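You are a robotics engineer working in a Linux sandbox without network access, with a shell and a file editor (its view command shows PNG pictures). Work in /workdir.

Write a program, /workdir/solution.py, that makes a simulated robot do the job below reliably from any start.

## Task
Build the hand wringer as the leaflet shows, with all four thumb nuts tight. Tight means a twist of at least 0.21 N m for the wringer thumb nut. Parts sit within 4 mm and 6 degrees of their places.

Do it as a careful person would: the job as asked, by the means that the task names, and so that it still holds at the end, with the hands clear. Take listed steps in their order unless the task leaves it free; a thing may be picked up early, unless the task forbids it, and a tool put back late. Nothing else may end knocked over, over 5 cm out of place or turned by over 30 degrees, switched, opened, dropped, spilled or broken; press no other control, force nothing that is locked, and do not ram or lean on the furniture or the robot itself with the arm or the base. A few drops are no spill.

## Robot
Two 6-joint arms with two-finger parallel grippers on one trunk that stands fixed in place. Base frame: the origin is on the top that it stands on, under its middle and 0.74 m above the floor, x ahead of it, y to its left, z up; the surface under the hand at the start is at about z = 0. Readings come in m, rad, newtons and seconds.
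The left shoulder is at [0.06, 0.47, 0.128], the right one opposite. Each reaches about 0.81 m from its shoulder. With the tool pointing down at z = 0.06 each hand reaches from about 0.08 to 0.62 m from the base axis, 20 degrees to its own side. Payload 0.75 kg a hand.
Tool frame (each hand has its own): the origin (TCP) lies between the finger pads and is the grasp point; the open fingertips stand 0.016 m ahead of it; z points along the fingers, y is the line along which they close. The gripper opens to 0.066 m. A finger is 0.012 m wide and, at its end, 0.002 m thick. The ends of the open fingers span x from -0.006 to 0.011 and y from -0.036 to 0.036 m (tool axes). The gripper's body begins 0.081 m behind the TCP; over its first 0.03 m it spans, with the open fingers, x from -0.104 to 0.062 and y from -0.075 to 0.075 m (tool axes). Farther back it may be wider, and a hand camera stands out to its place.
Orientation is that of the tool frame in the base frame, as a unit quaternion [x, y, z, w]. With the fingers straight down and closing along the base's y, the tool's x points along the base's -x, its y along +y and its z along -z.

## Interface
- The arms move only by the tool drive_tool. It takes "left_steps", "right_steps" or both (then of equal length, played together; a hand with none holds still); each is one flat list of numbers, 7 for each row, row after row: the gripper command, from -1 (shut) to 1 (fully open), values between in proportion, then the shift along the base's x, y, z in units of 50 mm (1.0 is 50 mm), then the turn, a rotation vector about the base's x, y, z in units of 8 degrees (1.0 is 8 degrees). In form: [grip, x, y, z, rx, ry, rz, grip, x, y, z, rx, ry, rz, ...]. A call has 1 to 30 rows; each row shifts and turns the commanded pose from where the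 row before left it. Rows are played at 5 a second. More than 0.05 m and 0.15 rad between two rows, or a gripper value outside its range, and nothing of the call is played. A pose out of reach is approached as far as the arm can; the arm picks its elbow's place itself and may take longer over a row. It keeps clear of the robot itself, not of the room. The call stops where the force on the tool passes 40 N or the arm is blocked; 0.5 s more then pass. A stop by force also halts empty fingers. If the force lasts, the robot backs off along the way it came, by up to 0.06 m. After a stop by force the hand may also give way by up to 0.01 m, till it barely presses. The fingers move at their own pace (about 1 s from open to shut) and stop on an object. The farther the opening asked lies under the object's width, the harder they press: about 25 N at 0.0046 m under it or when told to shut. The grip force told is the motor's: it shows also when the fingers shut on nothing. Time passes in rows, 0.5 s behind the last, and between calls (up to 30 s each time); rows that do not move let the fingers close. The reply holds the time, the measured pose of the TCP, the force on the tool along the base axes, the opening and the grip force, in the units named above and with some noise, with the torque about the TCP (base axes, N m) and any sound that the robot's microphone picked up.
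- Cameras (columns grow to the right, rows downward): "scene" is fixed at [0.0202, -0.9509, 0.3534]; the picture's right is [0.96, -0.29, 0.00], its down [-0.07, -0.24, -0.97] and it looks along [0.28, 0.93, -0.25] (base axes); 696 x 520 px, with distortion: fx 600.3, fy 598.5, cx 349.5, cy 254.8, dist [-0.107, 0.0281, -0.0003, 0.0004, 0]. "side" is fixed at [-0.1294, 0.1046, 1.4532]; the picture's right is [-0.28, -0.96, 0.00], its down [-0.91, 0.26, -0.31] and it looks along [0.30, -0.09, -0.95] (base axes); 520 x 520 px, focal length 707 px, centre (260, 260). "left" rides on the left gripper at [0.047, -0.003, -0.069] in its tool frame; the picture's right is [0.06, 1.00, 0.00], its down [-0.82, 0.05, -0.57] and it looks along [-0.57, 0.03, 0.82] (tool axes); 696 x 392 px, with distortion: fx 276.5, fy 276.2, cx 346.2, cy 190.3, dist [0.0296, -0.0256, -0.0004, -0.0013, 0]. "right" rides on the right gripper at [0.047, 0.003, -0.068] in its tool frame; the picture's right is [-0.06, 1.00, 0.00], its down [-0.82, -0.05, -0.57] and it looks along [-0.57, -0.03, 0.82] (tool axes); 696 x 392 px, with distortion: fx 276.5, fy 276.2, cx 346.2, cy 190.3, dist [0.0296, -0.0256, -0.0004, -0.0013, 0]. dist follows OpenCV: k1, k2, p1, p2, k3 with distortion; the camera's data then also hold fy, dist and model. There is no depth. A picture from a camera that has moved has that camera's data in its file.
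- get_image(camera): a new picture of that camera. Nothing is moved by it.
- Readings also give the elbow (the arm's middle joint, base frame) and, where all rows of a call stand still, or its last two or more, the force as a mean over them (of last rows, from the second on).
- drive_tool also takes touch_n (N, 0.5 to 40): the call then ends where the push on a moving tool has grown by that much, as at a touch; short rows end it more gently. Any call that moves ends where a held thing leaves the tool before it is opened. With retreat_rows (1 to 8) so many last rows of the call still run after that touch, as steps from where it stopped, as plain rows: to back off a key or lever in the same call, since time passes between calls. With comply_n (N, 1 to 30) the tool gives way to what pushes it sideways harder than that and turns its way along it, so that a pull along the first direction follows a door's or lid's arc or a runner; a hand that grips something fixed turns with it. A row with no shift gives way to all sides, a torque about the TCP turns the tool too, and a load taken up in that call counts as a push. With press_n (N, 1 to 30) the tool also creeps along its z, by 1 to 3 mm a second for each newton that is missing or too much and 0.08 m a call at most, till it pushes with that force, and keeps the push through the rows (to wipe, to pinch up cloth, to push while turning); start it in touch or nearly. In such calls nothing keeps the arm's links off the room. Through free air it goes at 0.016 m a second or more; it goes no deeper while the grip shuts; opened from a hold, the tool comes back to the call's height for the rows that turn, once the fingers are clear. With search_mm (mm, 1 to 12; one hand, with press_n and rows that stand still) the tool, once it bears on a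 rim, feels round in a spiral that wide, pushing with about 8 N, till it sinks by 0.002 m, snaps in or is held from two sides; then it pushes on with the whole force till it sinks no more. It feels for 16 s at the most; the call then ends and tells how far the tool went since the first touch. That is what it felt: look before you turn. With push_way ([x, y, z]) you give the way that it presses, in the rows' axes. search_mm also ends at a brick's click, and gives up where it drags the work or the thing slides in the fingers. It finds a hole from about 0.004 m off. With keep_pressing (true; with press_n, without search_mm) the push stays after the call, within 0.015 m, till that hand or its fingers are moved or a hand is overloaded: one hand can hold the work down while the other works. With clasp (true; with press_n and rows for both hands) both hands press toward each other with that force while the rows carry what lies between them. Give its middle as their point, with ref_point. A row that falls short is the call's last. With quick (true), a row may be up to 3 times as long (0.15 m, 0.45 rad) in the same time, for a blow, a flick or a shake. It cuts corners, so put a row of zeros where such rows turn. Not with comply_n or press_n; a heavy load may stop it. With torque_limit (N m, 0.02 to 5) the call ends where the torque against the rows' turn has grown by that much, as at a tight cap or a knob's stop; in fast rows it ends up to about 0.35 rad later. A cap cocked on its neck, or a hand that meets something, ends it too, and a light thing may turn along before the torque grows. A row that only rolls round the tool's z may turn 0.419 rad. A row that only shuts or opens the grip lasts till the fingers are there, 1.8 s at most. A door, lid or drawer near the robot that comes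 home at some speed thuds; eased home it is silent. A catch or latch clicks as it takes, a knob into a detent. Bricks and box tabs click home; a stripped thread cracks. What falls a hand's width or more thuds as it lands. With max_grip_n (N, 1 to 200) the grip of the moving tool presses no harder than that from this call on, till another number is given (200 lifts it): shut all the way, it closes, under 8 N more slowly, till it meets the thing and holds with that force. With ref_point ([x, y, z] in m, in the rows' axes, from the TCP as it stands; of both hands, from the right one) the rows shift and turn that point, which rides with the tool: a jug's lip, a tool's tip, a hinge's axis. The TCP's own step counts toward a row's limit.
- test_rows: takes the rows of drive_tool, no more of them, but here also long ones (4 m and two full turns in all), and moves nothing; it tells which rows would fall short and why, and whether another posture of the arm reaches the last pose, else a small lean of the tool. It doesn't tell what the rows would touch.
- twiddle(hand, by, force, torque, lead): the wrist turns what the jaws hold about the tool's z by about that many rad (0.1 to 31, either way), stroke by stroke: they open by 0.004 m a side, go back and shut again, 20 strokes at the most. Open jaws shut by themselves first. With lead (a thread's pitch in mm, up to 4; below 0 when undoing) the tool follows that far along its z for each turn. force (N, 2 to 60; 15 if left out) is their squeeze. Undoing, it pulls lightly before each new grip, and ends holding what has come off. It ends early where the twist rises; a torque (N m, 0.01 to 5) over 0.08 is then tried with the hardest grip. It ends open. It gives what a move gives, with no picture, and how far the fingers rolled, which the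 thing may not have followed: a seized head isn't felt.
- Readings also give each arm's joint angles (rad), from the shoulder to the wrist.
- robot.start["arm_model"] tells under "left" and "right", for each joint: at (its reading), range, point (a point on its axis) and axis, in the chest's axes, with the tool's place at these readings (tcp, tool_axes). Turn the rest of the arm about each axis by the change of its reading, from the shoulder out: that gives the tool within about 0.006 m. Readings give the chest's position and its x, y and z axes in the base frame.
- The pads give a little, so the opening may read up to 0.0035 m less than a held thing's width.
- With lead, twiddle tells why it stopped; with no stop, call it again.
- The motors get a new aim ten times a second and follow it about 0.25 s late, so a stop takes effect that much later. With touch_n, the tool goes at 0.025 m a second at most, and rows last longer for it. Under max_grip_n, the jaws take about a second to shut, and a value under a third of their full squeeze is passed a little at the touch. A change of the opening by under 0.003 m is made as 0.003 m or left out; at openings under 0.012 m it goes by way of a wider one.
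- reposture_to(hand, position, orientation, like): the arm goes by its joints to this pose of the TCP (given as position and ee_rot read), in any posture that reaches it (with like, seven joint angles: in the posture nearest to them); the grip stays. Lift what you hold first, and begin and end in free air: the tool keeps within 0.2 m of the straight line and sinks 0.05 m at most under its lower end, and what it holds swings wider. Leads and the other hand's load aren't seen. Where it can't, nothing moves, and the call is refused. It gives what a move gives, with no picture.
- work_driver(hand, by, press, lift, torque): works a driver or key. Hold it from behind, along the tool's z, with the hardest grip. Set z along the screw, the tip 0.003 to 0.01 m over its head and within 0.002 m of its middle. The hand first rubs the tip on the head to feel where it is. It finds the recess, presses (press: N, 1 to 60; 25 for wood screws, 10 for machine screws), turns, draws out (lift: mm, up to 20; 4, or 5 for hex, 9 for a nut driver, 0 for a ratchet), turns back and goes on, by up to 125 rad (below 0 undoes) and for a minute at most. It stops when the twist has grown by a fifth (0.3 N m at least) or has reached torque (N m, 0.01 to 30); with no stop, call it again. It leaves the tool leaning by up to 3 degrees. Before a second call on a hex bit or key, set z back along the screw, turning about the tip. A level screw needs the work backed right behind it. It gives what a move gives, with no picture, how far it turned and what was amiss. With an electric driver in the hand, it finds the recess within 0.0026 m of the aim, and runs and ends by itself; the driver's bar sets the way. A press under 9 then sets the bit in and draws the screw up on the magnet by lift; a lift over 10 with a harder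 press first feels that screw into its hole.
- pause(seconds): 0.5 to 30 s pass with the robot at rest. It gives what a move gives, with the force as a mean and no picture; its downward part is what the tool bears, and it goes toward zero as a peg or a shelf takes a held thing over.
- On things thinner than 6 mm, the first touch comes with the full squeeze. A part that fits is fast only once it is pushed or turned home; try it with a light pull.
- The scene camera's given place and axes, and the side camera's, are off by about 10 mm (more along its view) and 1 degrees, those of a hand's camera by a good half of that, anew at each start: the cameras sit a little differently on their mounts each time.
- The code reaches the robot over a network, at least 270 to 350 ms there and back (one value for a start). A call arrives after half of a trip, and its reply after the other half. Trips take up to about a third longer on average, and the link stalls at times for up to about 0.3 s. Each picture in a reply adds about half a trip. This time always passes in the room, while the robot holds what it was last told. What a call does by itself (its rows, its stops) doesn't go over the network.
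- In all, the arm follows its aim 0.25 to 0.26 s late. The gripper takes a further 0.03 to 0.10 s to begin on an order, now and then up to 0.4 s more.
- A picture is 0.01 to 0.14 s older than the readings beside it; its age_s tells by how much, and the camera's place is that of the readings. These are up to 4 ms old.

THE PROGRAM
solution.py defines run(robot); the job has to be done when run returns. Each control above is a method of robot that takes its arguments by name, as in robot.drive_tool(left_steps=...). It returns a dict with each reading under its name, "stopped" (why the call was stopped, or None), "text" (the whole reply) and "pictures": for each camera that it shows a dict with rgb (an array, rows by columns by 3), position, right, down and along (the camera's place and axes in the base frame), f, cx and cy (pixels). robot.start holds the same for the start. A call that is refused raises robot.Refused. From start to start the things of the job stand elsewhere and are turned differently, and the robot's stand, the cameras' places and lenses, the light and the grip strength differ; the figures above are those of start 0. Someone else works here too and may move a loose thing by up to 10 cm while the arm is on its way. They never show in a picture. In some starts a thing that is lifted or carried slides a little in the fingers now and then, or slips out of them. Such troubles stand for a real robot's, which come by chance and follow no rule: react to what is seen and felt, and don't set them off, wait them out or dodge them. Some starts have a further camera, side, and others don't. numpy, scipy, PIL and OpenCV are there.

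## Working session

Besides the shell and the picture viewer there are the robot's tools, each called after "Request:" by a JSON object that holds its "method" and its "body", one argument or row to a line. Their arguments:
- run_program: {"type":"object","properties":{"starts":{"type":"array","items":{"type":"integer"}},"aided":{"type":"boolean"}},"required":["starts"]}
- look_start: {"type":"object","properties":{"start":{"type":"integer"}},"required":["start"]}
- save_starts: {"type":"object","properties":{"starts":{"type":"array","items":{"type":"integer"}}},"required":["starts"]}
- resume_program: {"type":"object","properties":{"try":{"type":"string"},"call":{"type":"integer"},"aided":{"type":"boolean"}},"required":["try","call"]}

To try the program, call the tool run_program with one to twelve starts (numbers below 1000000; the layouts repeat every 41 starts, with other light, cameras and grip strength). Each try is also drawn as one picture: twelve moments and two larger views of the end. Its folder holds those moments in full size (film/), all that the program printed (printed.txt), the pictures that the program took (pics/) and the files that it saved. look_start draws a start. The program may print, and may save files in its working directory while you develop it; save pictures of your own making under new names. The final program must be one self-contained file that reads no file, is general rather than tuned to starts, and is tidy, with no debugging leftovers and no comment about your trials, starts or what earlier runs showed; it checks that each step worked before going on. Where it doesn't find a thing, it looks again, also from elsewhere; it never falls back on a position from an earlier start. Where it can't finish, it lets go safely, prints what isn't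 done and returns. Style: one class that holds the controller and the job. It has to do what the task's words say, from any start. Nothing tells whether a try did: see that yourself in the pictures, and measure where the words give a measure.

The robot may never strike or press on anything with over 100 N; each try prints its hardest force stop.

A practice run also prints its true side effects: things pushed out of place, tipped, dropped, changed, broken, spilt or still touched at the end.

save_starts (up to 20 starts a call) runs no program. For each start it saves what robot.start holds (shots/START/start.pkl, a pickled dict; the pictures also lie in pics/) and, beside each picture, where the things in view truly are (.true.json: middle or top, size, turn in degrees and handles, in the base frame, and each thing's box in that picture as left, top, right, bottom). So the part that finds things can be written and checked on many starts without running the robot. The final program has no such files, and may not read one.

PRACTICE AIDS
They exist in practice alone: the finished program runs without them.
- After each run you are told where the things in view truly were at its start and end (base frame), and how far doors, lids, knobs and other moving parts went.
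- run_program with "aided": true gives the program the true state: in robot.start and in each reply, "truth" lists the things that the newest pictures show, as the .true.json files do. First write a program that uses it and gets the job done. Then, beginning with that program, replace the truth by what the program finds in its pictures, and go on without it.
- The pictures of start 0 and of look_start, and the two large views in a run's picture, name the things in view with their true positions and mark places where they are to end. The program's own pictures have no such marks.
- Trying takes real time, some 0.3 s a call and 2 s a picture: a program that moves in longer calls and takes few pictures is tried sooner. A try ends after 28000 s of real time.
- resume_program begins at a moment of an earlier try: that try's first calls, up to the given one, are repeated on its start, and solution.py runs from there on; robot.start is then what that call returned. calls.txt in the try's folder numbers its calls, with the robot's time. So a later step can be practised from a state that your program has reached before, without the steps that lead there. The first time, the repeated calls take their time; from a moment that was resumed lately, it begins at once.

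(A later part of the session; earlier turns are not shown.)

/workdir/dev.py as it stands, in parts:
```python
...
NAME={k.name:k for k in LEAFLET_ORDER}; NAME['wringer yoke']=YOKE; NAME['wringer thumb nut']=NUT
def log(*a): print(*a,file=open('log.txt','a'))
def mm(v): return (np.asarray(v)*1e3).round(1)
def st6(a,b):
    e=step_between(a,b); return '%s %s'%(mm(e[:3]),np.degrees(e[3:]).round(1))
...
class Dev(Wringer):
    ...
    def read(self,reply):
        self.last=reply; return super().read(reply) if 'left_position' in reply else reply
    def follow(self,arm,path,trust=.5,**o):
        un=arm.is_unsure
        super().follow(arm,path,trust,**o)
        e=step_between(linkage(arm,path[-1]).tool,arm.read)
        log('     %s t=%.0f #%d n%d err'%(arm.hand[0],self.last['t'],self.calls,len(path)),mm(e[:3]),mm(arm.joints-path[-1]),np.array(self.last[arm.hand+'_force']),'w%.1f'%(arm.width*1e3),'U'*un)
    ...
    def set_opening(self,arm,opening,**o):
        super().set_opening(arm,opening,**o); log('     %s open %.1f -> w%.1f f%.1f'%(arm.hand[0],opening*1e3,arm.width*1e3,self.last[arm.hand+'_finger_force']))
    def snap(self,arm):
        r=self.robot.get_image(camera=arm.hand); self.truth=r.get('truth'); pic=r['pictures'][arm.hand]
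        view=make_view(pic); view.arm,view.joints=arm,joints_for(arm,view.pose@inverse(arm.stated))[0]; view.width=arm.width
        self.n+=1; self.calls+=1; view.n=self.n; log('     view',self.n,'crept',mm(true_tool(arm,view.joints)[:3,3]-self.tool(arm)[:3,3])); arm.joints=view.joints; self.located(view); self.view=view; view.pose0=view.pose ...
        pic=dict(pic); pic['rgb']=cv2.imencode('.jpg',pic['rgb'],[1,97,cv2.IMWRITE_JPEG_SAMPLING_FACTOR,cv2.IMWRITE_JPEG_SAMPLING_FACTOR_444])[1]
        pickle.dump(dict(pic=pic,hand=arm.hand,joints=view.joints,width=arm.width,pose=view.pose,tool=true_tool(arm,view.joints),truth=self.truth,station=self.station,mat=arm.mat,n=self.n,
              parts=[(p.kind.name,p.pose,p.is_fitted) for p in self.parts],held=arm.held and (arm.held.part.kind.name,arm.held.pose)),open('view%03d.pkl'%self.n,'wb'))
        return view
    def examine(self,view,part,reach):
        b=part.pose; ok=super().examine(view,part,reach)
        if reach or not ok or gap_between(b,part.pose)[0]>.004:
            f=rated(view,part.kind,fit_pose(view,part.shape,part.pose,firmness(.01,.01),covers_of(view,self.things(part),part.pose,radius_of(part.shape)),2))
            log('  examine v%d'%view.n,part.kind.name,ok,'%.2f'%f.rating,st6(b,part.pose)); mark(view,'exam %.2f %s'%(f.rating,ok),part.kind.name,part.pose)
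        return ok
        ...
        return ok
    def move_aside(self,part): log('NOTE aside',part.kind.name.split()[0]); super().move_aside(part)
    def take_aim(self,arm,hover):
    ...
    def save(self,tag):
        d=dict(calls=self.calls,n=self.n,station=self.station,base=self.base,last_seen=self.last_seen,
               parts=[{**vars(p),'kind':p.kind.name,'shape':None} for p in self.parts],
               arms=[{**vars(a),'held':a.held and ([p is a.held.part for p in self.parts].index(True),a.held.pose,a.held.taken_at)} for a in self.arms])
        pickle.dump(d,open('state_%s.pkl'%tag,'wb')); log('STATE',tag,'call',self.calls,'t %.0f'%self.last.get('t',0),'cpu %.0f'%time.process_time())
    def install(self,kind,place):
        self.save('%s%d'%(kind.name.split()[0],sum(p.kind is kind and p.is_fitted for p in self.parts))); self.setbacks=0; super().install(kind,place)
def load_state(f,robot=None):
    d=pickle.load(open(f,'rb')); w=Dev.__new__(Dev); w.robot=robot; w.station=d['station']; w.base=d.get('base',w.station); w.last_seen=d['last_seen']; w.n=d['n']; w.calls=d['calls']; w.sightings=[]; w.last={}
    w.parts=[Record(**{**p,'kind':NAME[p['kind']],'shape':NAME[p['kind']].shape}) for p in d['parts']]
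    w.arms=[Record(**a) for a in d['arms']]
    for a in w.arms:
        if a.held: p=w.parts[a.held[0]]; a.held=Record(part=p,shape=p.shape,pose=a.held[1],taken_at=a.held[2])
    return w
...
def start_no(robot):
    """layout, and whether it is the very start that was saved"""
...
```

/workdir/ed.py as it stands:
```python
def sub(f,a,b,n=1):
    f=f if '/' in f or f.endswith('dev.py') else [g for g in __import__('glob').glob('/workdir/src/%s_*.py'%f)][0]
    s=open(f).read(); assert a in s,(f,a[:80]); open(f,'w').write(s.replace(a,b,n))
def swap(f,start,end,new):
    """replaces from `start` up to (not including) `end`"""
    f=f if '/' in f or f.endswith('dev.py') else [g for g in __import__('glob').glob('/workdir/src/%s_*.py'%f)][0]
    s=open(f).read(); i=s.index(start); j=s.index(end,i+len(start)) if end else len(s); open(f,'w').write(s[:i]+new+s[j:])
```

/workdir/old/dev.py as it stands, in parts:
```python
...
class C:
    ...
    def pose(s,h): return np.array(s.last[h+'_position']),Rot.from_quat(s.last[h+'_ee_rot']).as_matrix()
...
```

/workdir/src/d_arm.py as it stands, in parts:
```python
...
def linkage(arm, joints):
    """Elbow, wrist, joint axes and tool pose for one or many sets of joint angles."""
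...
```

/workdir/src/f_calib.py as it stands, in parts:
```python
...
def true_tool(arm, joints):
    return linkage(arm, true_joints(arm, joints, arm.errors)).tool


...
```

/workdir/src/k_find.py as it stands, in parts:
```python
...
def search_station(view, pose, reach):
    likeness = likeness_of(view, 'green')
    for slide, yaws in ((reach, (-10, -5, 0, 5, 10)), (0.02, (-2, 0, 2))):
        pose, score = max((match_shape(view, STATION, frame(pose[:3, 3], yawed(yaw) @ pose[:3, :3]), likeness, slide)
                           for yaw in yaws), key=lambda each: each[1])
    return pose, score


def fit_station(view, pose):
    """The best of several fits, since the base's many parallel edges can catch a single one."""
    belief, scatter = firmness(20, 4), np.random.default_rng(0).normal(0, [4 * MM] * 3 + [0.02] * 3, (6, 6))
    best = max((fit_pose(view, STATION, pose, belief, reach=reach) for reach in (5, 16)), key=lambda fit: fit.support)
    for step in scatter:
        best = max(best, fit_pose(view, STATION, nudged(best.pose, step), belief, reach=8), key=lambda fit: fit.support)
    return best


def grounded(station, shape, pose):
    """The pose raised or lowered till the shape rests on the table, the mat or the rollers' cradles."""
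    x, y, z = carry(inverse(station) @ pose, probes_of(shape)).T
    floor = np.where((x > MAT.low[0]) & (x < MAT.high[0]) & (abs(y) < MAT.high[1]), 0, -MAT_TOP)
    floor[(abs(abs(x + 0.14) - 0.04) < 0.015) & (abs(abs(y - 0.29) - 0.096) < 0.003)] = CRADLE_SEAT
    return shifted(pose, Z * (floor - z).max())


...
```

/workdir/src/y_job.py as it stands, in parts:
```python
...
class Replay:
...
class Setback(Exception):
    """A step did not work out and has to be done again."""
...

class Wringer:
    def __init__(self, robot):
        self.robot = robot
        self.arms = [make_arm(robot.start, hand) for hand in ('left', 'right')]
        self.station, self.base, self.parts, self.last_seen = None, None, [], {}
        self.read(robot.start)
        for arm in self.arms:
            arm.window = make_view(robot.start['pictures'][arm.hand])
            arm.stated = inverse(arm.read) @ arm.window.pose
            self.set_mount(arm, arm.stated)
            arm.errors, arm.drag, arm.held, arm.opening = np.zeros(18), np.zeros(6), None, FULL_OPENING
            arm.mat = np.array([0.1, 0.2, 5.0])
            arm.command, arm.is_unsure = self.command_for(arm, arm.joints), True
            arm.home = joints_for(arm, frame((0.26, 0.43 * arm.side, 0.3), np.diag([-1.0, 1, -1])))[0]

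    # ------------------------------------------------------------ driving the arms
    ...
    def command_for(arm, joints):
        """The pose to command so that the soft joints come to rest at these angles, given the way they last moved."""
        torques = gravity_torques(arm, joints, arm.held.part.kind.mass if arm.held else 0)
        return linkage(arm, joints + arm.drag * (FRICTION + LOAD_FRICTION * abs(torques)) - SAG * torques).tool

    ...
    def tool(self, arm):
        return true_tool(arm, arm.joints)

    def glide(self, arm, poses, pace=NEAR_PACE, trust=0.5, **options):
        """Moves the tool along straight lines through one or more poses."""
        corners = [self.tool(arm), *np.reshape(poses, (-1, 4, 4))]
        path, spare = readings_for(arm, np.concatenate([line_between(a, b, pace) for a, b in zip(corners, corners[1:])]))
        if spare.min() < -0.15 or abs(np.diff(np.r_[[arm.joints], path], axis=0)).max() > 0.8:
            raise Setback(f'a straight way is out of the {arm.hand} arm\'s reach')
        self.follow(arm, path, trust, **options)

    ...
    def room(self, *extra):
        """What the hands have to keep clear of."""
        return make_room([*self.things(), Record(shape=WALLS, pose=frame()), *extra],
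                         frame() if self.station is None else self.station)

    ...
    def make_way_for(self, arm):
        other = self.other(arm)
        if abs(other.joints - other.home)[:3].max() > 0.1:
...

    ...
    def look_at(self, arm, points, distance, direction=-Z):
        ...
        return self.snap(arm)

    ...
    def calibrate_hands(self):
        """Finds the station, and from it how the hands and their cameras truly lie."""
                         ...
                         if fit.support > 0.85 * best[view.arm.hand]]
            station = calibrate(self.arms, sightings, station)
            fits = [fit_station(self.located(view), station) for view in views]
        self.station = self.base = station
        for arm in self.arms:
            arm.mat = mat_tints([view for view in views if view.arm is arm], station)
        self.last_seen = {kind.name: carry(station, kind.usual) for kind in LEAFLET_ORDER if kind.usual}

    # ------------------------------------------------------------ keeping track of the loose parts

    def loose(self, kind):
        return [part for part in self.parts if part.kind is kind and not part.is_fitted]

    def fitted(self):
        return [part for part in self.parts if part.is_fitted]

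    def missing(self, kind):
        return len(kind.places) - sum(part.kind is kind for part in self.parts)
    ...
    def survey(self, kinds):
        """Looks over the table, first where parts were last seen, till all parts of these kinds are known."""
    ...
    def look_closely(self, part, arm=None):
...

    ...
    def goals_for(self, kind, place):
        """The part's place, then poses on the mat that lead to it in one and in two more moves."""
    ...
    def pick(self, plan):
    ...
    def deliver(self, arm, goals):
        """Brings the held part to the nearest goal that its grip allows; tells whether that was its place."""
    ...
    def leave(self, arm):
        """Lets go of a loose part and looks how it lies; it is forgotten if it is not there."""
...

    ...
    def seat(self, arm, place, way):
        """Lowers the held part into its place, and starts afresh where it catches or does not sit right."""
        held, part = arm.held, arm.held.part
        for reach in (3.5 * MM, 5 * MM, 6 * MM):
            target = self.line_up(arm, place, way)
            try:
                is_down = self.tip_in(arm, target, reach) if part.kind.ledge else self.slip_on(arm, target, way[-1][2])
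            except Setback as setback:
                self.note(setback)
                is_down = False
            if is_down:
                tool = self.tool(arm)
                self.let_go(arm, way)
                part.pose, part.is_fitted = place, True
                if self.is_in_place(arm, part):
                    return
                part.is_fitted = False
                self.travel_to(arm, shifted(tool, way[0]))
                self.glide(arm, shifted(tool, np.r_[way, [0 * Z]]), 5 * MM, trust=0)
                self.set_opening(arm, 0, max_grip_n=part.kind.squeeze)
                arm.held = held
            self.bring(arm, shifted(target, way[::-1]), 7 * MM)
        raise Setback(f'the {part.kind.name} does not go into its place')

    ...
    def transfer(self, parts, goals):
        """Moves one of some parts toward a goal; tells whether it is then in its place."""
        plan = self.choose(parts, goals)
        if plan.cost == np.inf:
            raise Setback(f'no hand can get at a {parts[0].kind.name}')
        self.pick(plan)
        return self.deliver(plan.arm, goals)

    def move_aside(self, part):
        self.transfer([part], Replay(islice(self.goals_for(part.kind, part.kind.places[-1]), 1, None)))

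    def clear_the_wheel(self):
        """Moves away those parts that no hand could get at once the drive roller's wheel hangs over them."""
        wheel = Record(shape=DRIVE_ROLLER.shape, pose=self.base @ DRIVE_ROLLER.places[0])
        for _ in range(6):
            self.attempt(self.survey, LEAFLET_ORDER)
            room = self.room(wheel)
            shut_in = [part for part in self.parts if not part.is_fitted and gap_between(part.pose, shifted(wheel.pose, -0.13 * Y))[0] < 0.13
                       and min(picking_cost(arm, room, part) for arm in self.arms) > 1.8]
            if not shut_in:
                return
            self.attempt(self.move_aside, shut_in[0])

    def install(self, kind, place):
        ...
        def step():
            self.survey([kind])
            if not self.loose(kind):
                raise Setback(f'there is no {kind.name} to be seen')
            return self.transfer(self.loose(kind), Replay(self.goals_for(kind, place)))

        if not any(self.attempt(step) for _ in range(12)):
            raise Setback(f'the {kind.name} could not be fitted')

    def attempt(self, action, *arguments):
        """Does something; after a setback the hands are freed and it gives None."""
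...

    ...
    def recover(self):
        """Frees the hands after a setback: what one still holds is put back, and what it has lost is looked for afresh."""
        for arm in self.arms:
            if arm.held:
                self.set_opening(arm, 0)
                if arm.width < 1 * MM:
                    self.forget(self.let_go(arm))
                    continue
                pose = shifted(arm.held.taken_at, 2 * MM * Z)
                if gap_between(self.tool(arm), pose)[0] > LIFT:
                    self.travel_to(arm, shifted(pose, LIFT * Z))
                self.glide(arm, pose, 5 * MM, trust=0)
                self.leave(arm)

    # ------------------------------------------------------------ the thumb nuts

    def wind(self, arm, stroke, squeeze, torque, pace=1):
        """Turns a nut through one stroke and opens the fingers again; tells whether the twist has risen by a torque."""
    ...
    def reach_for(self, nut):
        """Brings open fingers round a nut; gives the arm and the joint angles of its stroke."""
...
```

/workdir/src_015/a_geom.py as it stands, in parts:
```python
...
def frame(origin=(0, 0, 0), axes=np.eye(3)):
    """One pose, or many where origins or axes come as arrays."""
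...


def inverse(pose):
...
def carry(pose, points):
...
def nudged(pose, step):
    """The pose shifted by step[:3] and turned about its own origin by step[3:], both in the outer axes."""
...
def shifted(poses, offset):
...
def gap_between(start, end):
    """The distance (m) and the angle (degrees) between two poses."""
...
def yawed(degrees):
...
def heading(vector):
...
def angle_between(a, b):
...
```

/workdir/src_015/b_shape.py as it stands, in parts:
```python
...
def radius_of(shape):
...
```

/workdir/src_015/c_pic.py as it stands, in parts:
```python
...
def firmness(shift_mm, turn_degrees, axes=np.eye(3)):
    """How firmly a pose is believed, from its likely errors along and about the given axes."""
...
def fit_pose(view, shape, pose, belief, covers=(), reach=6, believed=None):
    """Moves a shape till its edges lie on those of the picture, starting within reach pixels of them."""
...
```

```bash
cd /workdir && cat src/b_shape.py src/c_pic.py src/e_fingers.py; cat vis.py lg.py lx.py ed.py
```

```text
# ---------------------------------------------------------------- shapes made of boxes and cylinders

def inside(shape, points):
    hit = np.zeros(len(points), bool)
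    for low, high in shape.boxes:
        hit |= np.all((points > low) & (points < high), axis=1)
    for centre, axis, radius, half in shape.cylinders:
        offset = points - centre
        hit |= (abs(offset[:, axis]) < half) & ((offset ** 2).sum(1) - offset[:, axis] ** 2 < radius ** 2)
    return hit


def make_shape(boxes=(), cylinders=(), mouths=(), rings=(), spacing=3.0):
    """A solid with sample points on its creases; all measures are given in mm.

    A box is (x0, x1, y0, y1, z0, z1) and a cylinder (centre, axis, radius, length). The mouth of a bore along z, and a
    ring that shows on the surface, are (centre, radius).
    """
    shape = Record(boxes=[np.array(b, float).reshape(3, 2).T * MM for b in boxes],
                   cylinders=[(np.array(c) * MM, a, r * MM, n * MM / 2) for c, a, r, n in cylinders],
                   mouths=[(np.array(c) * MM, r * MM) for c, r in mouths], spacing=spacing * MM)
    eye, samples = np.eye(3), []

    def add_circle(centre, axis, radius, is_hole):
        count = max(16, int(2 * np.pi * radius / shape.spacing * (1.5 if is_hole else 1)))
        angle = (np.arange(count)[:, None] + 0.5) * 2 * np.pi / count
        out = np.cos(angle) * eye[axis - 2] + np.sin(angle) * eye[axis - 1]
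        samples.append((centre + radius * out, np.cross(eye[axis], out), out, np.full(count, is_hole)))

    for corners in shape.boxes:
        for axis in range(3):
            length = corners[1, axis] - corners[0, axis]
            count = max(2, int(round(length / shape.spacing)))
            for i, j in np.ndindex(2, 2):
                points = np.empty((count, 3))
                points[:, axis] = corners[0, axis] + length * (np.arange(count) + 0.5) / count
                points[:, axis - 2], points[:, axis - 1] = corners[i, axis - 2], corners[j, axis - 1]
                samples.append((points, np.tile(eye[axis], (count, 1)), np.tile(eye[axis - 1], (count, 1)),
                                np.zeros(count, bool)))
    for centre, axis, radius, half in shape.cylinders:
        for side in (-1, 1):
            add_circle(centre + side * half * eye[axis], axis, radius, False)
    for centre, radius in (*mouths, *rings):
        add_circle(np.array(centre) * MM, 2, radius * MM, True)
    points, along, across, is_hole = (np.concatenate(part) for part in zip(*samples))
    solid = sum(inside(shape, points + 0.1 * MM * (i * across + j * np.cross(along, across))).astype(int)
                for i in (-1, 1) for j in (-1, 1))
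    keep = is_hole | (solid % 2 == 1)
    shape.points, shape.along = points[keep], along[keep]
    shape.low, shape.high, shape.hulls = points.min(0), points.max(0), hull_points(shape)
    shape.corners = np.concatenate(shape.hulls)
    return shape


def radius_of(shape):
    return np.linalg.norm(shape.high - shape.low) / 2


def blocked(shape, points, eye, grow=-0.15 * MM):
    """Which sight lines from the points to the eye pass through the shape (all in the shape's frame)."""
    ray = eye - points
    ray = np.where(abs(ray) < 1e-9, 1e-9, ray)
    hit = np.zeros(len(points), bool)
    for low, high in shape.boxes:
        a, b = (low - grow - points) / ray, (high + grow - points) / ray
        hit |= np.maximum(np.minimum(a, b).max(1), 0) < np.minimum(np.maximum(a, b).min(1), 1)
    for centre, axis, radius, half in shape.cylinders:
        offset, flat = points - centre, [axis - 2, axis - 1]
        a, b = (-half - grow - offset[:, axis]) / ray[:, axis], (half + grow - offset[:, axis]) / ray[:, axis]
        square = (ray[:, flat] ** 2).sum(1)
        middle = -(ray[:, flat] * offset[:, flat]).sum(1) / square
        spread = middle ** 2 - ((offset[:, flat] ** 2).sum(1) - (radius + grow) ** 2) / square
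        root = np.sqrt(np.maximum(spread, 0))
        enter = np.maximum(np.maximum(np.minimum(a, b), middle - root), 0)
        hit |= (spread > 0) & (enter < np.minimum(np.minimum(np.maximum(a, b), middle + root), 1))
    for centre, radius in shape.mouths:
        offset, share = (points - centre)[:, :2], (centre[2] - points[:, 2:]) / ray[:, 2:]
        hit &= ~((share[:, 0] > 0.01) & ((offset ** 2).sum(1) < 1.01 * radius ** 2)
                 & (((offset + share * ray[:, :2]) ** 2).sum(1) < 0.9 * radius ** 2))
    return hit


def edge_samples(shape, eye):
    """Creases and cylinder outlines as seen from the eye: points and directions."""
    points, along = [shape.points], [shape.along]
    for centre, axis, radius, half in shape.cylinders:
        direction = np.eye(3)[axis]
        toward = (eye - centre) * (1 - direction)
        cosine = min(1.0, radius / max(np.linalg.norm(toward), 1e-9))
        count = max(2, int(round(2 * half / shape.spacing)))
        line = centre + direction * half * (2 * (np.arange(count)[:, None] + 0.5) / count - 1)
        for side in (-1, 1):
            out = cosine * unit(toward) + side * np.sqrt(1 - cosine ** 2) * np.cross(direction, unit(toward))
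            points.append(line + radius * out)
            along.append(np.tile(direction, (count, 1)))
    return np.concatenate(points), np.concatenate(along)


def distance_to(shape, points):
    """The distance of points from the shape's surface; negative inside."""
    def combined(gaps):
        return np.linalg.norm(np.maximum(gaps, 0), axis=-1) + np.minimum(gaps.max(-1), 0)

    found = [combined(np.maximum(low - points, points - high)) for low, high in shape.boxes]
    for centre, axis, radius, half in shape.cylinders:
        offset = points - centre
        found.append(combined(np.stack([np.hypot(offset[..., axis - 2], offset[..., axis - 1]) - radius,
                                        abs(offset[..., axis]) - half], -1)))
    return np.min(found, axis=0)


def hull_points(shape):
    """For each box and cylinder of a shape, points that span it."""
    angle = np.arange(16)[:, None] * np.pi / 8
    hulls = [np.array([corners[pick, range(3)] for pick in np.ndindex(2, 2, 2)]) for corners in shape.boxes]
    for centre, axis, radius, half in shape.cylinders:
        ring = centre + radius * (np.cos(angle) * np.eye(3)[axis - 2] + np.sin(angle) * np.eye(3)[axis - 1])
        hulls.append(np.r_[ring - half * np.eye(3)[axis], ring + half * np.eye(3)[axis]])
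    return hulls


def surface_points(shape, spacing):
    """Points spread over the whole surface of a shape."""
    def spread(low, high):
        return np.linspace(low, high, int(np.ceil((high - low) / spacing)) + 1)

    found = []
    for low, high in shape.boxes:
        grid = np.stack(np.meshgrid(*map(spread, low, high)), -1).reshape(-1, 3)
        found.append(grid[np.any((grid == low) | (grid == high), axis=1)])
    for centre, axis, radius, half in shape.cylinders:
        rings = [(radius, level) for level in spread(-half, half)]
        for size, level in rings + [(size, end) for size in spread(0, radius)[:-1] for end in (-half, half)]:
            angle = np.linspace(0, 2 * np.pi, int(7 * size / spacing) + 4, endpoint=False)[:, None]
            found.append(centre + np.roll(np.c_[0 * angle + level, size * np.cos(angle), size * np.sin(angle)], axis, 1))
    points = np.concatenate(found)
    return points[distance_to(shape, points) > -0.1 * MM]


# ---------------------------------------------------------------- pictures

def make_view(picture):
    """A picture without lens distortion, with the camera's stated pose (x right, y down, z ahead)."""
    focal = np.array([picture['f'], picture.get('fy', picture['f'])])
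    centre = np.array([picture['cx'], picture['cy']], float)
    matrix = np.array([[focal[0], 0, centre[0]], [0, focal[1], centre[1]], [0, 0, 1]])
    rgb = np.asarray(picture['rgb'], np.float32)
    size = rgb.shape[1::-1]
    maps = cv2.initUndistortRectifyMap(matrix, np.array(picture.get('dist', [0.0] * 5), float), None, matrix, size,
                                       cv2.CV_32FC1)
    rgb = np.clip(cv2.remap(rgb, *maps, cv2.INTER_CUBIC, borderMode=cv2.BORDER_REPLICATE), 0, 255)
    framed = (maps[0] > 1) & (maps[0] < size[0] - 2) & (maps[1] > 1) & (maps[1] < size[1] - 2)
    u, _, v = np.linalg.svd(np.c_[picture['right'], picture['down'], picture['along']])
    return Record(rgb=cv2.GaussianBlur(rgb, (0, 0), 0.6), focal=focal, centre=centre, framed=framed, usable=framed,
                  pose=frame(picture['position'], u @ v), mount=frame(), width=0)


def halved(view):
    if not hasattr(view, 'half'):
        view.half = Record(rgb=cv2.pyrDown(view.rgb), focal=view.focal / 2, centre=view.centre / 2, pose=view.pose,
                           usable=view.usable[::2, ::2], arm=view.arm)
    return view.half


def project(view, points):
    seen = carry(inverse(view.pose), points)
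    return seen[..., :2] / np.maximum(seen[..., 2:], 1e-3) * view.focal + view.centre


def sight(view, pixels):
    """The directions that the pixels look along."""
    flat = (np.asarray(pixels, float) - view.centre) / view.focal
    return np.concatenate([flat, np.ones(flat.shape[:-1] + (1,))], -1) @ view.pose[:3, :3].T


def point_at_height(view, pixels, height):
    ray = sight(view, pixels)
    return view.pose[:3, 3] + ray * (height - view.pose[2, 3]) / np.minimum(ray[..., 2:], -1e-3)


def sample(image, pixels):
    flat = np.asarray(pixels, np.float32).reshape(-1, 2)
    padded = np.zeros((-(-len(flat) // 256) * 256 or 256, 2), np.float32)
    padded[:len(flat)] = flat
    values = cv2.remap(image, padded.reshape(-1, 256, 2), None, cv2.INTER_LINEAR, borderMode=cv2.BORDER_REPLICATE)
    return values.reshape(len(padded), -1)[:len(flat)].reshape(np.shape(pixels)[:-1] + image.shape[2:])


def falls_on(mask, pixels):
    column, row = np.round(pixels).astype(int).T
    height, width = mask.shape
    within = (column >= 0) & (column < width) & (row >= 0) & (row < height)
    return within & mask[np.clip(row, 0, height - 1), np.clip(column, 0, width - 1)]


def is_in_sight(view, points):
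    """Which points show in the picture: beside the fingers, or between them."""
    seen, pixels = carry(inverse(view.pose), points), project(view, points)
    between = abs(carry(view.mount, seen)[:, 1]) < view.width / 2
    return (seen[:, 2] > 0.02) & (falls_on(view.usable, pixels) | between & falls_on(view.framed, pixels))


def silhouette(view, shape, pose, corner=(0, 0), size=None):
    """Which pixels the shape covers, in a window of the picture."""
    mask = np.zeros(view.usable.shape if size is None else size[::-1], np.uint8)
    for hull in shape.hulls:
        pixels = np.clip(project(view, carry(pose, hull)) - corner, -4000, 4000)
        cv2.fillConvexPoly(mask, cv2.convexHull(np.round(pixels * 8).astype(np.int32)), 1, cv2.LINE_8, 3)
    return mask


def visible_edges(view, shape, pose, covers=()):
    """The edge samples of a shape that show in a view, where other things (with shape and pose) may cover them."""
    eye = carry(inverse(pose), view.pose[:3, 3])
    points, along = edge_samples(shape, eye)
    facing = ~blocked(shape, points, eye)
    placed = carry(pose, points)
    index = np.flatnonzero(facing & is_in_sight(view, placed))
    for cover in covers:
        back = inverse(cover.pose)
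        index = index[~blocked(cover.shape, carry(back, placed[index]), carry(back, view.pose[:3, 3]), 0.7 * MM)]
    pixels = project(view, placed[index])
    run = project(view, carry(pose, points[index] + along[index] * 0.1 * MM)) - pixels
    extent = np.linalg.norm(run, axis=1) * shape.spacing / (0.1 * MM)
    return Record(index=index, points=points[index], pixels=pixels, normals=unit(run)[:, ::-1] * (1, -1),
                  weights=np.clip(extent / 4, 0.05, 1), extent=extent, share=len(index) / max(1, facing.sum()))


def crowds(edges):
    """How many edges of a shape run together at each sample, so that they count as one in the picture."""
    gaps = edges.pixels[:, None].astype(np.float32) - edges.pixels.astype(np.float32)
    across = (gaps * edges.normals[:, None]).sum(-1)
    near = (abs(across) < 1.5) * np.maximum(1 - np.sqrt((gaps ** 2).sum(-1)) / 8, 0) * (edges.normals @ edges.normals.T) ** 2
    return np.maximum(near @ np.minimum(edges.extent, 8) / 8, 1)


def contrast(change, level):
    """How marked a change of colour is at a given colour; a change of tint counts more than one of shade."""
    level = level + 12
    power = (level ** 2).sum(-1)
    shade = (change * level).sum(-1) / power
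    return np.sqrt(shade ** 2 + 2.5 ** 2 * ((change - shade[..., None] * level) ** 2).sum(-1) / power), np.sqrt(power)


def find_edges(view, edges, reach):
    """For each edge sample the three likeliest edges in the picture: their offsets along the normal and strengths."""
    offsets = np.arange(-reach - 1, reach + 1.01, 0.5)
    line = edges.pixels[:, None] + offsets[None, :, None] * edges.normals[:, None]
    aside = edges.normals[:, None, ::-1] * (1.2, -1.2)
    colours = sum(sample(view.rgb, line + k * aside) for k in (-1, 0, 1)) / 3
    strength, level = contrast(colours[:, 2:] - colours[:, :-2], colours[:, 1:-1])
    sharpness = strength * level
    before, here, after, offsets = sharpness[:, :-2], sharpness[:, 1:-1], sharpness[:, 2:], offsets[2:-2]
    peaks = np.where((here > before) & (here >= after), strength[:, 1:-1], 0)
    exact = offsets + 0.25 * (before - after) / np.minimum(before - 2 * here + after, -1e-9)
    best = np.argsort(-peaks * np.exp(-0.5 * (offsets / reach) ** 2), axis=1)[:, :3]
    strength = np.take_along_axis(peaks, best, 1)
    edges.offsets = np.where(strength > 0, np.take_along_axis(exact, best, 1), 99)
    edges.strengths = strength ** 2 / (strength ** 2 + 0.05 ** 2)
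    return edges


def edge_slopes(view, edges, pose, pivot):
    """How each edge sample moves across its edge in the picture as the shape shifts, or turns about a pivot."""
    placed = carry(pose, edges.points)
    seen = carry(inverse(view.pose), placed)
    scaled = edges.normals * view.focal / seen[:, 2:]
    slope = np.c_[scaled, -(scaled * seen[:, :2]).sum(1) / seen[:, 2]] @ view.pose[:3, :3].T
    return np.c_[slope, np.cross(placed - pivot, slope)]


def edge_misfit(view, edges, pose, spread):
    """How far each sample at this pose lies from its likeliest edge, and how much that counts."""
    moved = ((project(view, carry(pose, edges.points)) - edges.pixels) * edges.normals).sum(1)
    gaps = edges.offsets - moved[:, None]
    likely = edges.strengths / (1 + (gaps / spread) ** 2) ** 2
    pick = np.arange(len(gaps)), likely.argmax(1)
    return gaps[pick], likely[pick] * edges.weights


def firmness(shift_mm, turn_degrees, axes=np.eye(3)):
    """How firmly a pose is believed, from its likely errors along and about the given axes."""
    spread = np.r_[np.broadcast_to(shift_mm, 3) * MM, np.radians(np.broadcast_to(turn_degrees, 3))]
    basis = np.kron(np.eye(2), axes)
    return basis @ np.diag(spread ** -2.0) @ basis.T


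def fit_pose(view, shape, pose, belief, covers=(), reach=6, believed=None):
    """Moves a shape till its edges lie on those of the picture, starting within reach pixels of them."""
    believed = pose if believed is None else believed
    stages = [(r, max(0.7, r / 2.5 - 0.2)) for r in (16, 11, 8, 5, 3.5, 2.5, 2) if r <= max(reach, 2.5)]
    for width, spread in stages:
        edges = visible_edges(view, shape, pose, covers)
        if len(edges.index) < 8:
            return Record(pose=pose, firmness=np.zeros((6, 6)), support=0.0, share=0.0)
        find_edges(view, edges, width)
        for _ in range(3):
            (gaps, weights), slopes = edge_misfit(view, edges, pose, spread), edge_slopes(view, edges, pose, pose[:3, 3])
            weighted = slopes.T * weights * 0.5 / spread ** 2
            pose = nudged(pose, np.linalg.solve(weighted @ slopes + belief,
                                                weighted @ gaps + belief @ step_between(pose, believed)))
    edges.weights = edges.weights / crowds(edges)
    return Record(pose=pose, firmness=weighted @ slopes, share=edges.share,
                  support=edge_misfit(view, edges, pose, 1.5)[1].sum() / edges.weights.sum())


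# ---------------------------------------------------------------- the fingers in the hand's own camera

FINGER_OUTLINE = np.array([(16.2, 18.0, -20), (9.7, 0, 16), (-0.7, 0, 16), (-13.6, 3.5, -20)]) * MM


def finger_outlines(width):
    return [(FINGER_OUTLINE + Y * width / 2) * (1, side, 1) for side in (-1, 1)]


def mask_fingers(view, tool, width):
    mask = np.zeros(view.framed.shape, np.uint8)
    for outline in finger_outlines(width):
        outer, near, far, inner = project(view, carry(tool, outline))
        outer, inner = near + 900 * unit(outer - near), far + 900 * unit(inner - far)
        cv2.fillPoly(mask, [np.round([outer, near, far, inner, outer + inner - far]).astype(np.int32)], 1)
    view.usable = view.framed & (cv2.dilate(mask, np.ones((7, 7))) == 0)
    view.mount, view.width = inverse(tool) @ view.pose, width


def find_camera_mount(views, stated, width):
    """Where the camera truly sits on the tool, from the fingers' outline in the mean of several pictures."""
    view = Record(**{**vars(views[0]), 'pose': stated, 'usable': views[0].framed,
                     'rgb': sum(each.rgb for each in views) / len(views)})
    points, along = [], []
    for side, outline in zip((-1, 1), finger_outlines(width)):
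        for start, end, count in zip(outline, outline[1:], (16, 8, 16)):
            points.append(start + (end - start) * np.linspace(0.1, 0.9, count)[:, None])
            along.append(np.tile(unit(end - start) * side, (count, 1)))
    fingers = Record(points=np.concatenate(points), along=np.concatenate(along), boxes=[], cylinders=[], mouths=[], spacing=2 * MM)
    edges = visible_edges(view, fingers, frame())
    shade = np.log(cv2.GaussianBlur(view.rgb.sum(2), (0, 0), 1.5) + 20)
    best = (-1, None)
    for depth in range(-30, 31, 2):
        shifts = np.array([(a, b, depth) for a in range(-16, 17) for b in range(-18, 19)]) * MM @ stated[:3, :3].T
        pixels = project(view, edges.points + shifts[:, None])
        steps = sample(shade, pixels + 3 * edges.normals) - sample(shade, pixels - 3 * edges.normals)
        scores = abs(np.clip(steps, -1, 1).mean(1))
        best = max(best, (scores.max(), tuple(shifts[scores.argmax()])))
    fit = fit_pose(view, fingers, frame(best[1]), firmness(10, 0.3), believed=frame())
    return inverse(fit.pose) @ stated


import glob
for f in sorted(glob.glob('/workdir/src/[a-y]_*.py')): exec(compile(open(f).read(),f,'exec'))
import pickle,json
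from tile import tile
np.set_printoptions(precision=3,suppress=True,linewidth=200)
def draw(view,items,scale=2,gamma=0.8,dim=False):
    im=(255*(view.rgb[...,::-1]/255)**gamma).astype(np.uint8)
    if dim: im[~view.usable]//=2; im[~view.usable,0]+=60
    im=cv2.resize(im,None,fx=scale,fy=scale,interpolation=cv2.INTER_CUBIC)
    for px,col in items:
        for p in px:
            if abs(p).max()<5000: cv2.circle(im,tuple(int(v) for v in ((p+.5)*scale-.5)*16),12,col,-1,cv2.LINE_AA,4)
    return im
def around(v,shape,pose,scale=3,size=160,covers=(),text='',extra=(),dim=False):
    c=project(v,pose[:3,3]); im=draw(v,[(visible_edges(v,shape,pose,covers).pixels,(0,255,0)),*extra],scale,dim=dim)
    x,y=(np.clip(c-size/2,0,np.array(v.usable.shape[::-1])-size)*scale).astype(int); im=im[y:y+int(size*scale),x:x+int(size*scale)].copy()
    cv2.putText(im,text,(3,14),0,.45,(255,255,0),1); return im
def loadlog(run):
    L=pickle.load(open(glob.glob('/workdir/runs/%s/log.pkl'%run)[0],'rb')); out=[]; last=None
    for e in L:
        if e[0]=='move': last=e[4]
        if e[0]=='pic':
            v=make_view(e[2]['pictures'][e[1]]); v.hand=e[1]; v.read=e[3] if len(e)>3 and e[3] else last; out.append(v)
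    return L[0][1],out
def toolpose(r,h): return frame(r[h+'_position'],Rotation.from_quat(r[h+'_ee_rot']).as_matrix())
S5=(1,2,3,4,7,13,18,19,24,25,29,33)
# lg.py run [pattern]: terse log
import sys,re,glob
for r in sys.argv[1:]:
  for d in sorted(glob.glob('/workdir/runs/'+(r.replace('_','_start') if '_' in r else r+'_*')),key=lambda d:int(d.split('start')[1])):
    L=open(d+'/log.txt').read().split('\n'); out=[]
    for l in L:
        if l.startswith('STATE'): w=l.split(); out.append('|'+w[1]+'@'+w[5])
        elif 'SETBACK' in l: out.append('['+l[9:].replace('the ','')[:90]+']')
        elif 'lowered False' in l: out.append('x')
        elif 'FEEL' in l: out.append('f')
        elif 'relay to' in l: out.append('r')
        elif '!!' in l: out.append('{'+l[5:110]+'}')
        elif re.match(r'\w*\.?\w*(Error|Setback|Refused)',l): out.append('<<'+l[:120]+'>>')
        elif l.startswith('NOTE'): out.append('('+l[5:]+')')
    print(d.split('/')[-1],' '.join(out))
# lx.py run_start from_pattern n [-a]: log excerpt without motion lines
import sys,re
d='/workdir/runs/'+sys.argv[1].replace('_','_start'); L=open(d+'/log.txt').read().split('\n')
i=[k for k,l in enumerate(L) if re.search(sys.argv[2],l)][0]; n=int(sys.argv[3]); al='-a' in sys.argv
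b=[int(a[2:]) for a in sys.argv if a.startswith('-b')]
L2=[(k,l) for k,l in enumerate(L) if al or not l.startswith('     ')]; j=[m for m,(k,l) in enumerate(L2) if k>=i][0]
for k,l in L2[max(0,j-(b[0] if b else 0)):j+n]: print(re.sub(r' +',' ',l).replace('[ ','[').replace(' ]',']')[:170])
def sub(f,a,b,n=1):
    f=f if '/' in f or f.endswith('dev.py') else [g for g in __import__('glob').glob('/workdir/src/%s_*.py'%f)][0]
    s=open(f).read(); assert a in s,(f,a[:80]); open(f,'w').write(s.replace(a,b,n))
def swap(f,start,end,new):
    """replaces from `start` up to (not including) `end`"""
    f=f if '/' in f or f.endswith('dev.py') else [g for g in __import__('glob').glob('/workdir/src/%s_*.py'%f)][0]
    s=open(f).read(); i=s.index(start); j=s.index(end,i+len(start)) if end else len(s); open(f,'w').write(s[:i]+new+s[j:])
```

```bash
cd /workdir && cat > /tmp/e1.py <<'EOF'
import sys; sys.path.insert(0,'/workdir')
from ed import *
swap('k','def fit_station','def grounded','''def fit_station(view, pose, covers=()):
    """The best of several fits, since the base's many parallel edges can catch a single one."""
    belief, scatter = firmness(20, 4), np.random.default_rng(0).normal(0, [4 * MM] * 3 + [0.02] * 3, (6, 6))
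    best = max((fit_pose(view, STATION, pose, belief, covers, reach) for reach in (5, 16)), key=lambda fit: fit.support)
    for step in scatter:
        best = max(best, fit_pose(view, STATION, nudged(best.pose, step), belief, covers, 8), key=lambda fit: fit.support)
    return best


''')
sub('y','''    # ------------------------------------------------------------ keeping track of the loose parts
''','''    def locate_base(self):
        """Looks whether the wringer's base, which stands loose on the mat, has been shifted with all that is on it."""
        arm = max(self.arms, key=lambda each: abs(each.joints - each.home)[:3].max())
        self.make_way_for(arm)
        view = self.look_at(arm, carry(self.base, STATION.corners), 0.3, (0.5, -0.4 * arm.side, -1))
        stayed = fit_pose(view, STATION, self.base, firmness(2, 0.25), self.fitted(), 5)
        moved = fit_station(view, search_station(view, self.base, 0.04)[0], self.fitted())
        level = frame((*moved.pose[:2, 3], MAT_TOP), yawed(heading(moved.pose[:, 0])))
        moved = fit_pose(view, STATION, level, firmness((8, 8, 1), (0.2, 0.2, 3)), self.fitted(), 8)
        level = frame((*moved.pose[:2, 3], MAT_TOP), yawed(heading(moved.pose[:, 0])))
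        shift, turned = gap_between(self.base, level)
        if moved.support > stayed.support - 0.02 and (shift > 2.5 * MM or turned > 1):
            for part in self.fitted():
                part.pose = level @ inverse(self.base) @ part.pose
            self.base = level

    # ------------------------------------------------------------ keeping track of the loose parts
''')
sub('y','''        self.station, self.base, self.parts, self.last_seen = None, None, [], {}
''','''        self.station, self.base, self.parts, self.last_seen = None, None, [], {}
        self.may_have_shifted = False
''')
sub('y','''                arm.command, arm.is_unsure = self.command_for(arm, arm.joints), True
                raise Stopped''','''                arm.command, arm.is_unsure = self.command_for(arm, arm.joints), True
                self.may_have_shifted = True
                raise Stopped''')
sub('y','''        raise Setback(f'the {part.kind.name} does not go into its place')''','''        self.may_have_shifted = True
        raise Setback(f'the {part.kind.name} does not go into its place')''')
sub('y','''                self.glide(arm, pose, 5 * MM, trust=0)
                self.leave(arm)
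''','''                self.glide(arm, pose, 5 * MM, trust=0)
                self.leave(arm)
        if self.may_have_shifted and self.base is not None:
            self.may_have_shifted = False
            self.locate_base()
''')
sub('y','''        if plan.cost == np.inf:
            raise Setback(f'no hand can get at a {parts[0].kind.name}')
        self.pick(plan)
        return self.deliver(plan.arm, goals)

    def move_aside(self, part):
        self.transfer([part], Replay(islice(self.goals_for(part.kind, part.kind.places[-1]), 1, None)))
''','''        if plan.cost == np.inf:
            raise OutOfReach(f'no hand can get at a {parts[0].kind.name}')
        self.pick(plan)
        return self.deliver(plan.arm, goals)

    def move_aside(self, part):
        self.transfer([part], Replay(islice(self.goals_for(part.kind, part.kind.places[-1]), 1, None)))

    def make_room_for(self, part):
        """Looks again at a part that no hand can get at, and moves a neighbour away if that is what it takes."""
        if self.examine(self.look_closely(part), part, 0.02) and self.picking_cost(part) == np.inf:
            others = [each for each in self.parts if not each.is_fitted and each is not part]
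            for each in sorted(others, key=lambda each: gap_between(each.pose, part.pose)[0] - radius_of(each.shape))[:4]:
                if self.picking_cost(each) < np.inf:
                    return self.move_aside(each)

    def picking_cost(self, part, *extra):
        return min(picking_cost(arm, self.room(*extra), part) for arm in self.arms)
''')
sub('y','''            room = self.room(wheel)
            shut_in = [part for part in self.parts if not part.is_fitted and gap_between(part.pose, shifted(wheel.pose, -0.13 * Y))[0] < 0.13
                       and min(picking_cost(arm, room, part) for arm in self.arms) > 1.8]''','''            near = [part for part in self.parts if gap_between(part.pose, shifted(wheel.pose, -0.13 * Y))[0] < 0.13]
            shut_in = [part for part in near if not part.is_fitted and self.picking_cost(part, wheel) > 1.8]''')
sub('y','''            return self.transfer(self.loose(kind), Replay(self.goals_for(kind, place)))
''','''            try:
                return self.transfer(self.loose(kind), Replay(self.goals_for(kind, place)))
            except OutOfReach:
                self.make_room_for(self.loose(kind)[0])
''')
sub('y','''class Wringer:''','''class OutOfReach(Setback):
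    """There is no grasp that takes a part nearer to its place."""


class Wringer:''')
sub('/workdir/dev.py',"    def move_aside(self,part)","""    def locate_base(self):
        b=self.base; super().locate_base(); log('NOTE base',st6(b,self.base).replace(' ',''))
    def make_room_for(self,part): log('NOTE makeroom',part.kind.name); super().make_room_for(part)
    def move_aside(self,part)""")
sub('/workdir/dev.py',"w.sightings=[];","w.may_have_shifted=False;")
EOF
python /tmp/e1.py && cat > nutx.py <<'EOF'
from dev import *
class NutX(Dev):
    def nt(self,arm,nut,tag):
        v=self.snap(arm); T=[t for t in v.truth or [] if NAME.get(t['name']) is NUT]
        Y_=[t for t in v.truth or [] if NAME.get(t['name']) is YOKE]
        if T:
            t=min(T,key=lambda t:np.linalg.norm(np.array(t['centre'])-nut.pose[:3,3]))
            log('  NT',tag,'v%d'%v.n,mm(t['centre']),{k:t[k] for k in t if k not in('centre','name','box','size')},[(mm(y['centre']),y.get('turn'),y.get('tilt')) for y in Y_])
    def ang(self,arm,stroke): return heading(inverse(linkage(arm,stroke[0]).tool)[:3,:3].T@np.zeros(3)+arm.read[:3,1])-heading(linkage(arm,stroke[0]).tool[:3,1])
    def tw(self,arm,stroke,tag):
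        a=(-self.ang(arm,stroke)+20)%360-20
        log('  TW',tag,'ang %.1f twist %.3f'%(a,arm.twist),np.array(self.last[arm.hand+'_torque']),np.array(self.last[arm.hand+'_force']),'w%.1f f%.1f'%(arm.width*1e3,self.last[arm.hand+'_finger_force']))
    def wind(self,arm,stroke,squeeze,torque,pace=1):
        self.set_opening(arm,0,max_grip_n=squeeze); self.tw(arm,stroke,'shut')
        if not 24*MM<arm.width<30*MM: raise Setback('the fingers did not close on the thumb nut as they should')
        try:
            path=np.concatenate([np.linspace(a,b,pace+1)[1:] for a,b in zip(stroke,stroke[1:])])
            self.follow(arm,path,trust=0,torque_limit=torque); r=False
        except Stopped: r=True
        self.tw(arm,stroke,'end %s'%r)
        self.set_opening(arm,NUT_OPENING); self.tw(arm,stroke,'open')
        self.follow(arm,stroke[np.linalg.norm(stroke-arm.joints,axis=1).argmin()::-1])
        return r
    def probe(self,arm,stroke,nut,limit):
        for rep in range(2):
            self.set_opening(arm,0,max_grip_n=200); self.tw(arm,stroke,'P shut')
            path=np.concatenate([np.linspace(a,b,3)[1:] for a,b in zip(stroke,stroke[1:])]); done=False; k=0
            while k<len(path):
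                self.follow(arm,[path[k]]*3,trust=0); self.tw(arm,stroke,'P%.1f'%np.degrees((k+1)*STROKE_STEP/2))
                if k%6==5: self.nt(arm,nut,'P')
                if arm.twist>limit: done=True; break
                k+=1 if k<16 else 3
            self.nt(arm,nut,'Pend'); self.set_opening(arm,NUT_OPENING); self.tw(arm,stroke,'P open')
            self.follow(arm,stroke[np.linalg.norm(stroke-arm.joints,axis=1).argmin()::-1]); self.nt(arm,nut,'Pafter')
            if done: break
    def work(self,nut,mode):
        log('NUT',mode,mm(nut.pose[:3,3]))
        arm,stroke=self.reach_for(nut); log('  stroke',len(stroke),'lean %.0f'%angle_between(true_tool(arm,stroke[0])[:3,2],-Z)); self.nt(arm,nut,'start')
        for k in range(int(60/(STROKE_STEP*(len(stroke)-1)))):
            r=self.wind(arm,stroke,12,SNUG_TORQUE)
            if r or k%3==2: self.nt(arm,nut,'s%d'%k)
            if r:
                z=[t['centre'][2] for t in self.truth or [] if NAME.get(t['name']) is NUT and np.linalg.norm(np.array(t['centre'])[:2]-nut.pose[:2,3])<.02]
                if not z or z[0]<.009+.1555: break
                log('NOTE falsetrip')
        if mode[0]=='probe': self.probe(arm,stroke,nut,mode[1])
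        else:
            for k in range(4):
                r=self.wind(arm,stroke,200,mode[1],mode[2]); self.nt(arm,nut,'T%d'%k)
                if r: break
            self.probe(arm,stroke,nut,mode[3])
        self.glide(arm,shifted(self.tool(arm),LIFT*Z)); self.may_have_shifted=False
EOF
cat > solution.py <<'EOF'
import sys; sys.path.insert(0,'/workdir')
from nutx import *
def run(robot):
    s=start_no(robot)
    w=NutX(robot); w.until=2900; w.limit=5; log(os.getcwd(),s)
    try:
        w.calibrate_hands(); w.save('cal'); w.survey(LEAFLET_ORDER)
        for kind in LEAFLET_ORDER:
            if kind is DRIVE_ROLLER: w.clear_the_wheel()
            for place in kind.places: w.install(kind,place)
        modes=[('probe',.4),('lim',.25,3,.4),('lim',.3,2,.45),('probe',1.2)]
        for k,nut in enumerate([p for p in w.fitted() if p.kind is NUT]):
            w.save('tight%d'%k); w.attempt(w.work,nut,modes[k])
        w.save('end')
    except Exception: log(traceback.format_exc())
EOF
python -c "import solution" && python - <<'EOF'
import sys; sys.path.insert(0,'/workdir')
from dev import *
import glob
# offline check of locate_base on a calibration view
for run in ('015_start9','015_start20'):
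    w=load_state(sorted(glob.glob('/workdir/runs/%s/state_rubber*.pkl'%run))[-1]); print(run,len(w.fitted()), [p.kind.name for p in w.parts if not p.is_fitted][:3])
    t=time.time(); print(w.picking_cost([p for p in w.parts if not p.is_fitted][0]),time.time()-t)
EOF
rm -f log.txt
```

```text
015_start9 10 ['yoke', 'rubber buffer', 'thumb nut']
0.23458675957595798 0.0906057357788086
015_start20 8 ['yoke', 'rubber buffer', 'thumb nut']
0.16697293735415145 0.11795687675476074
```

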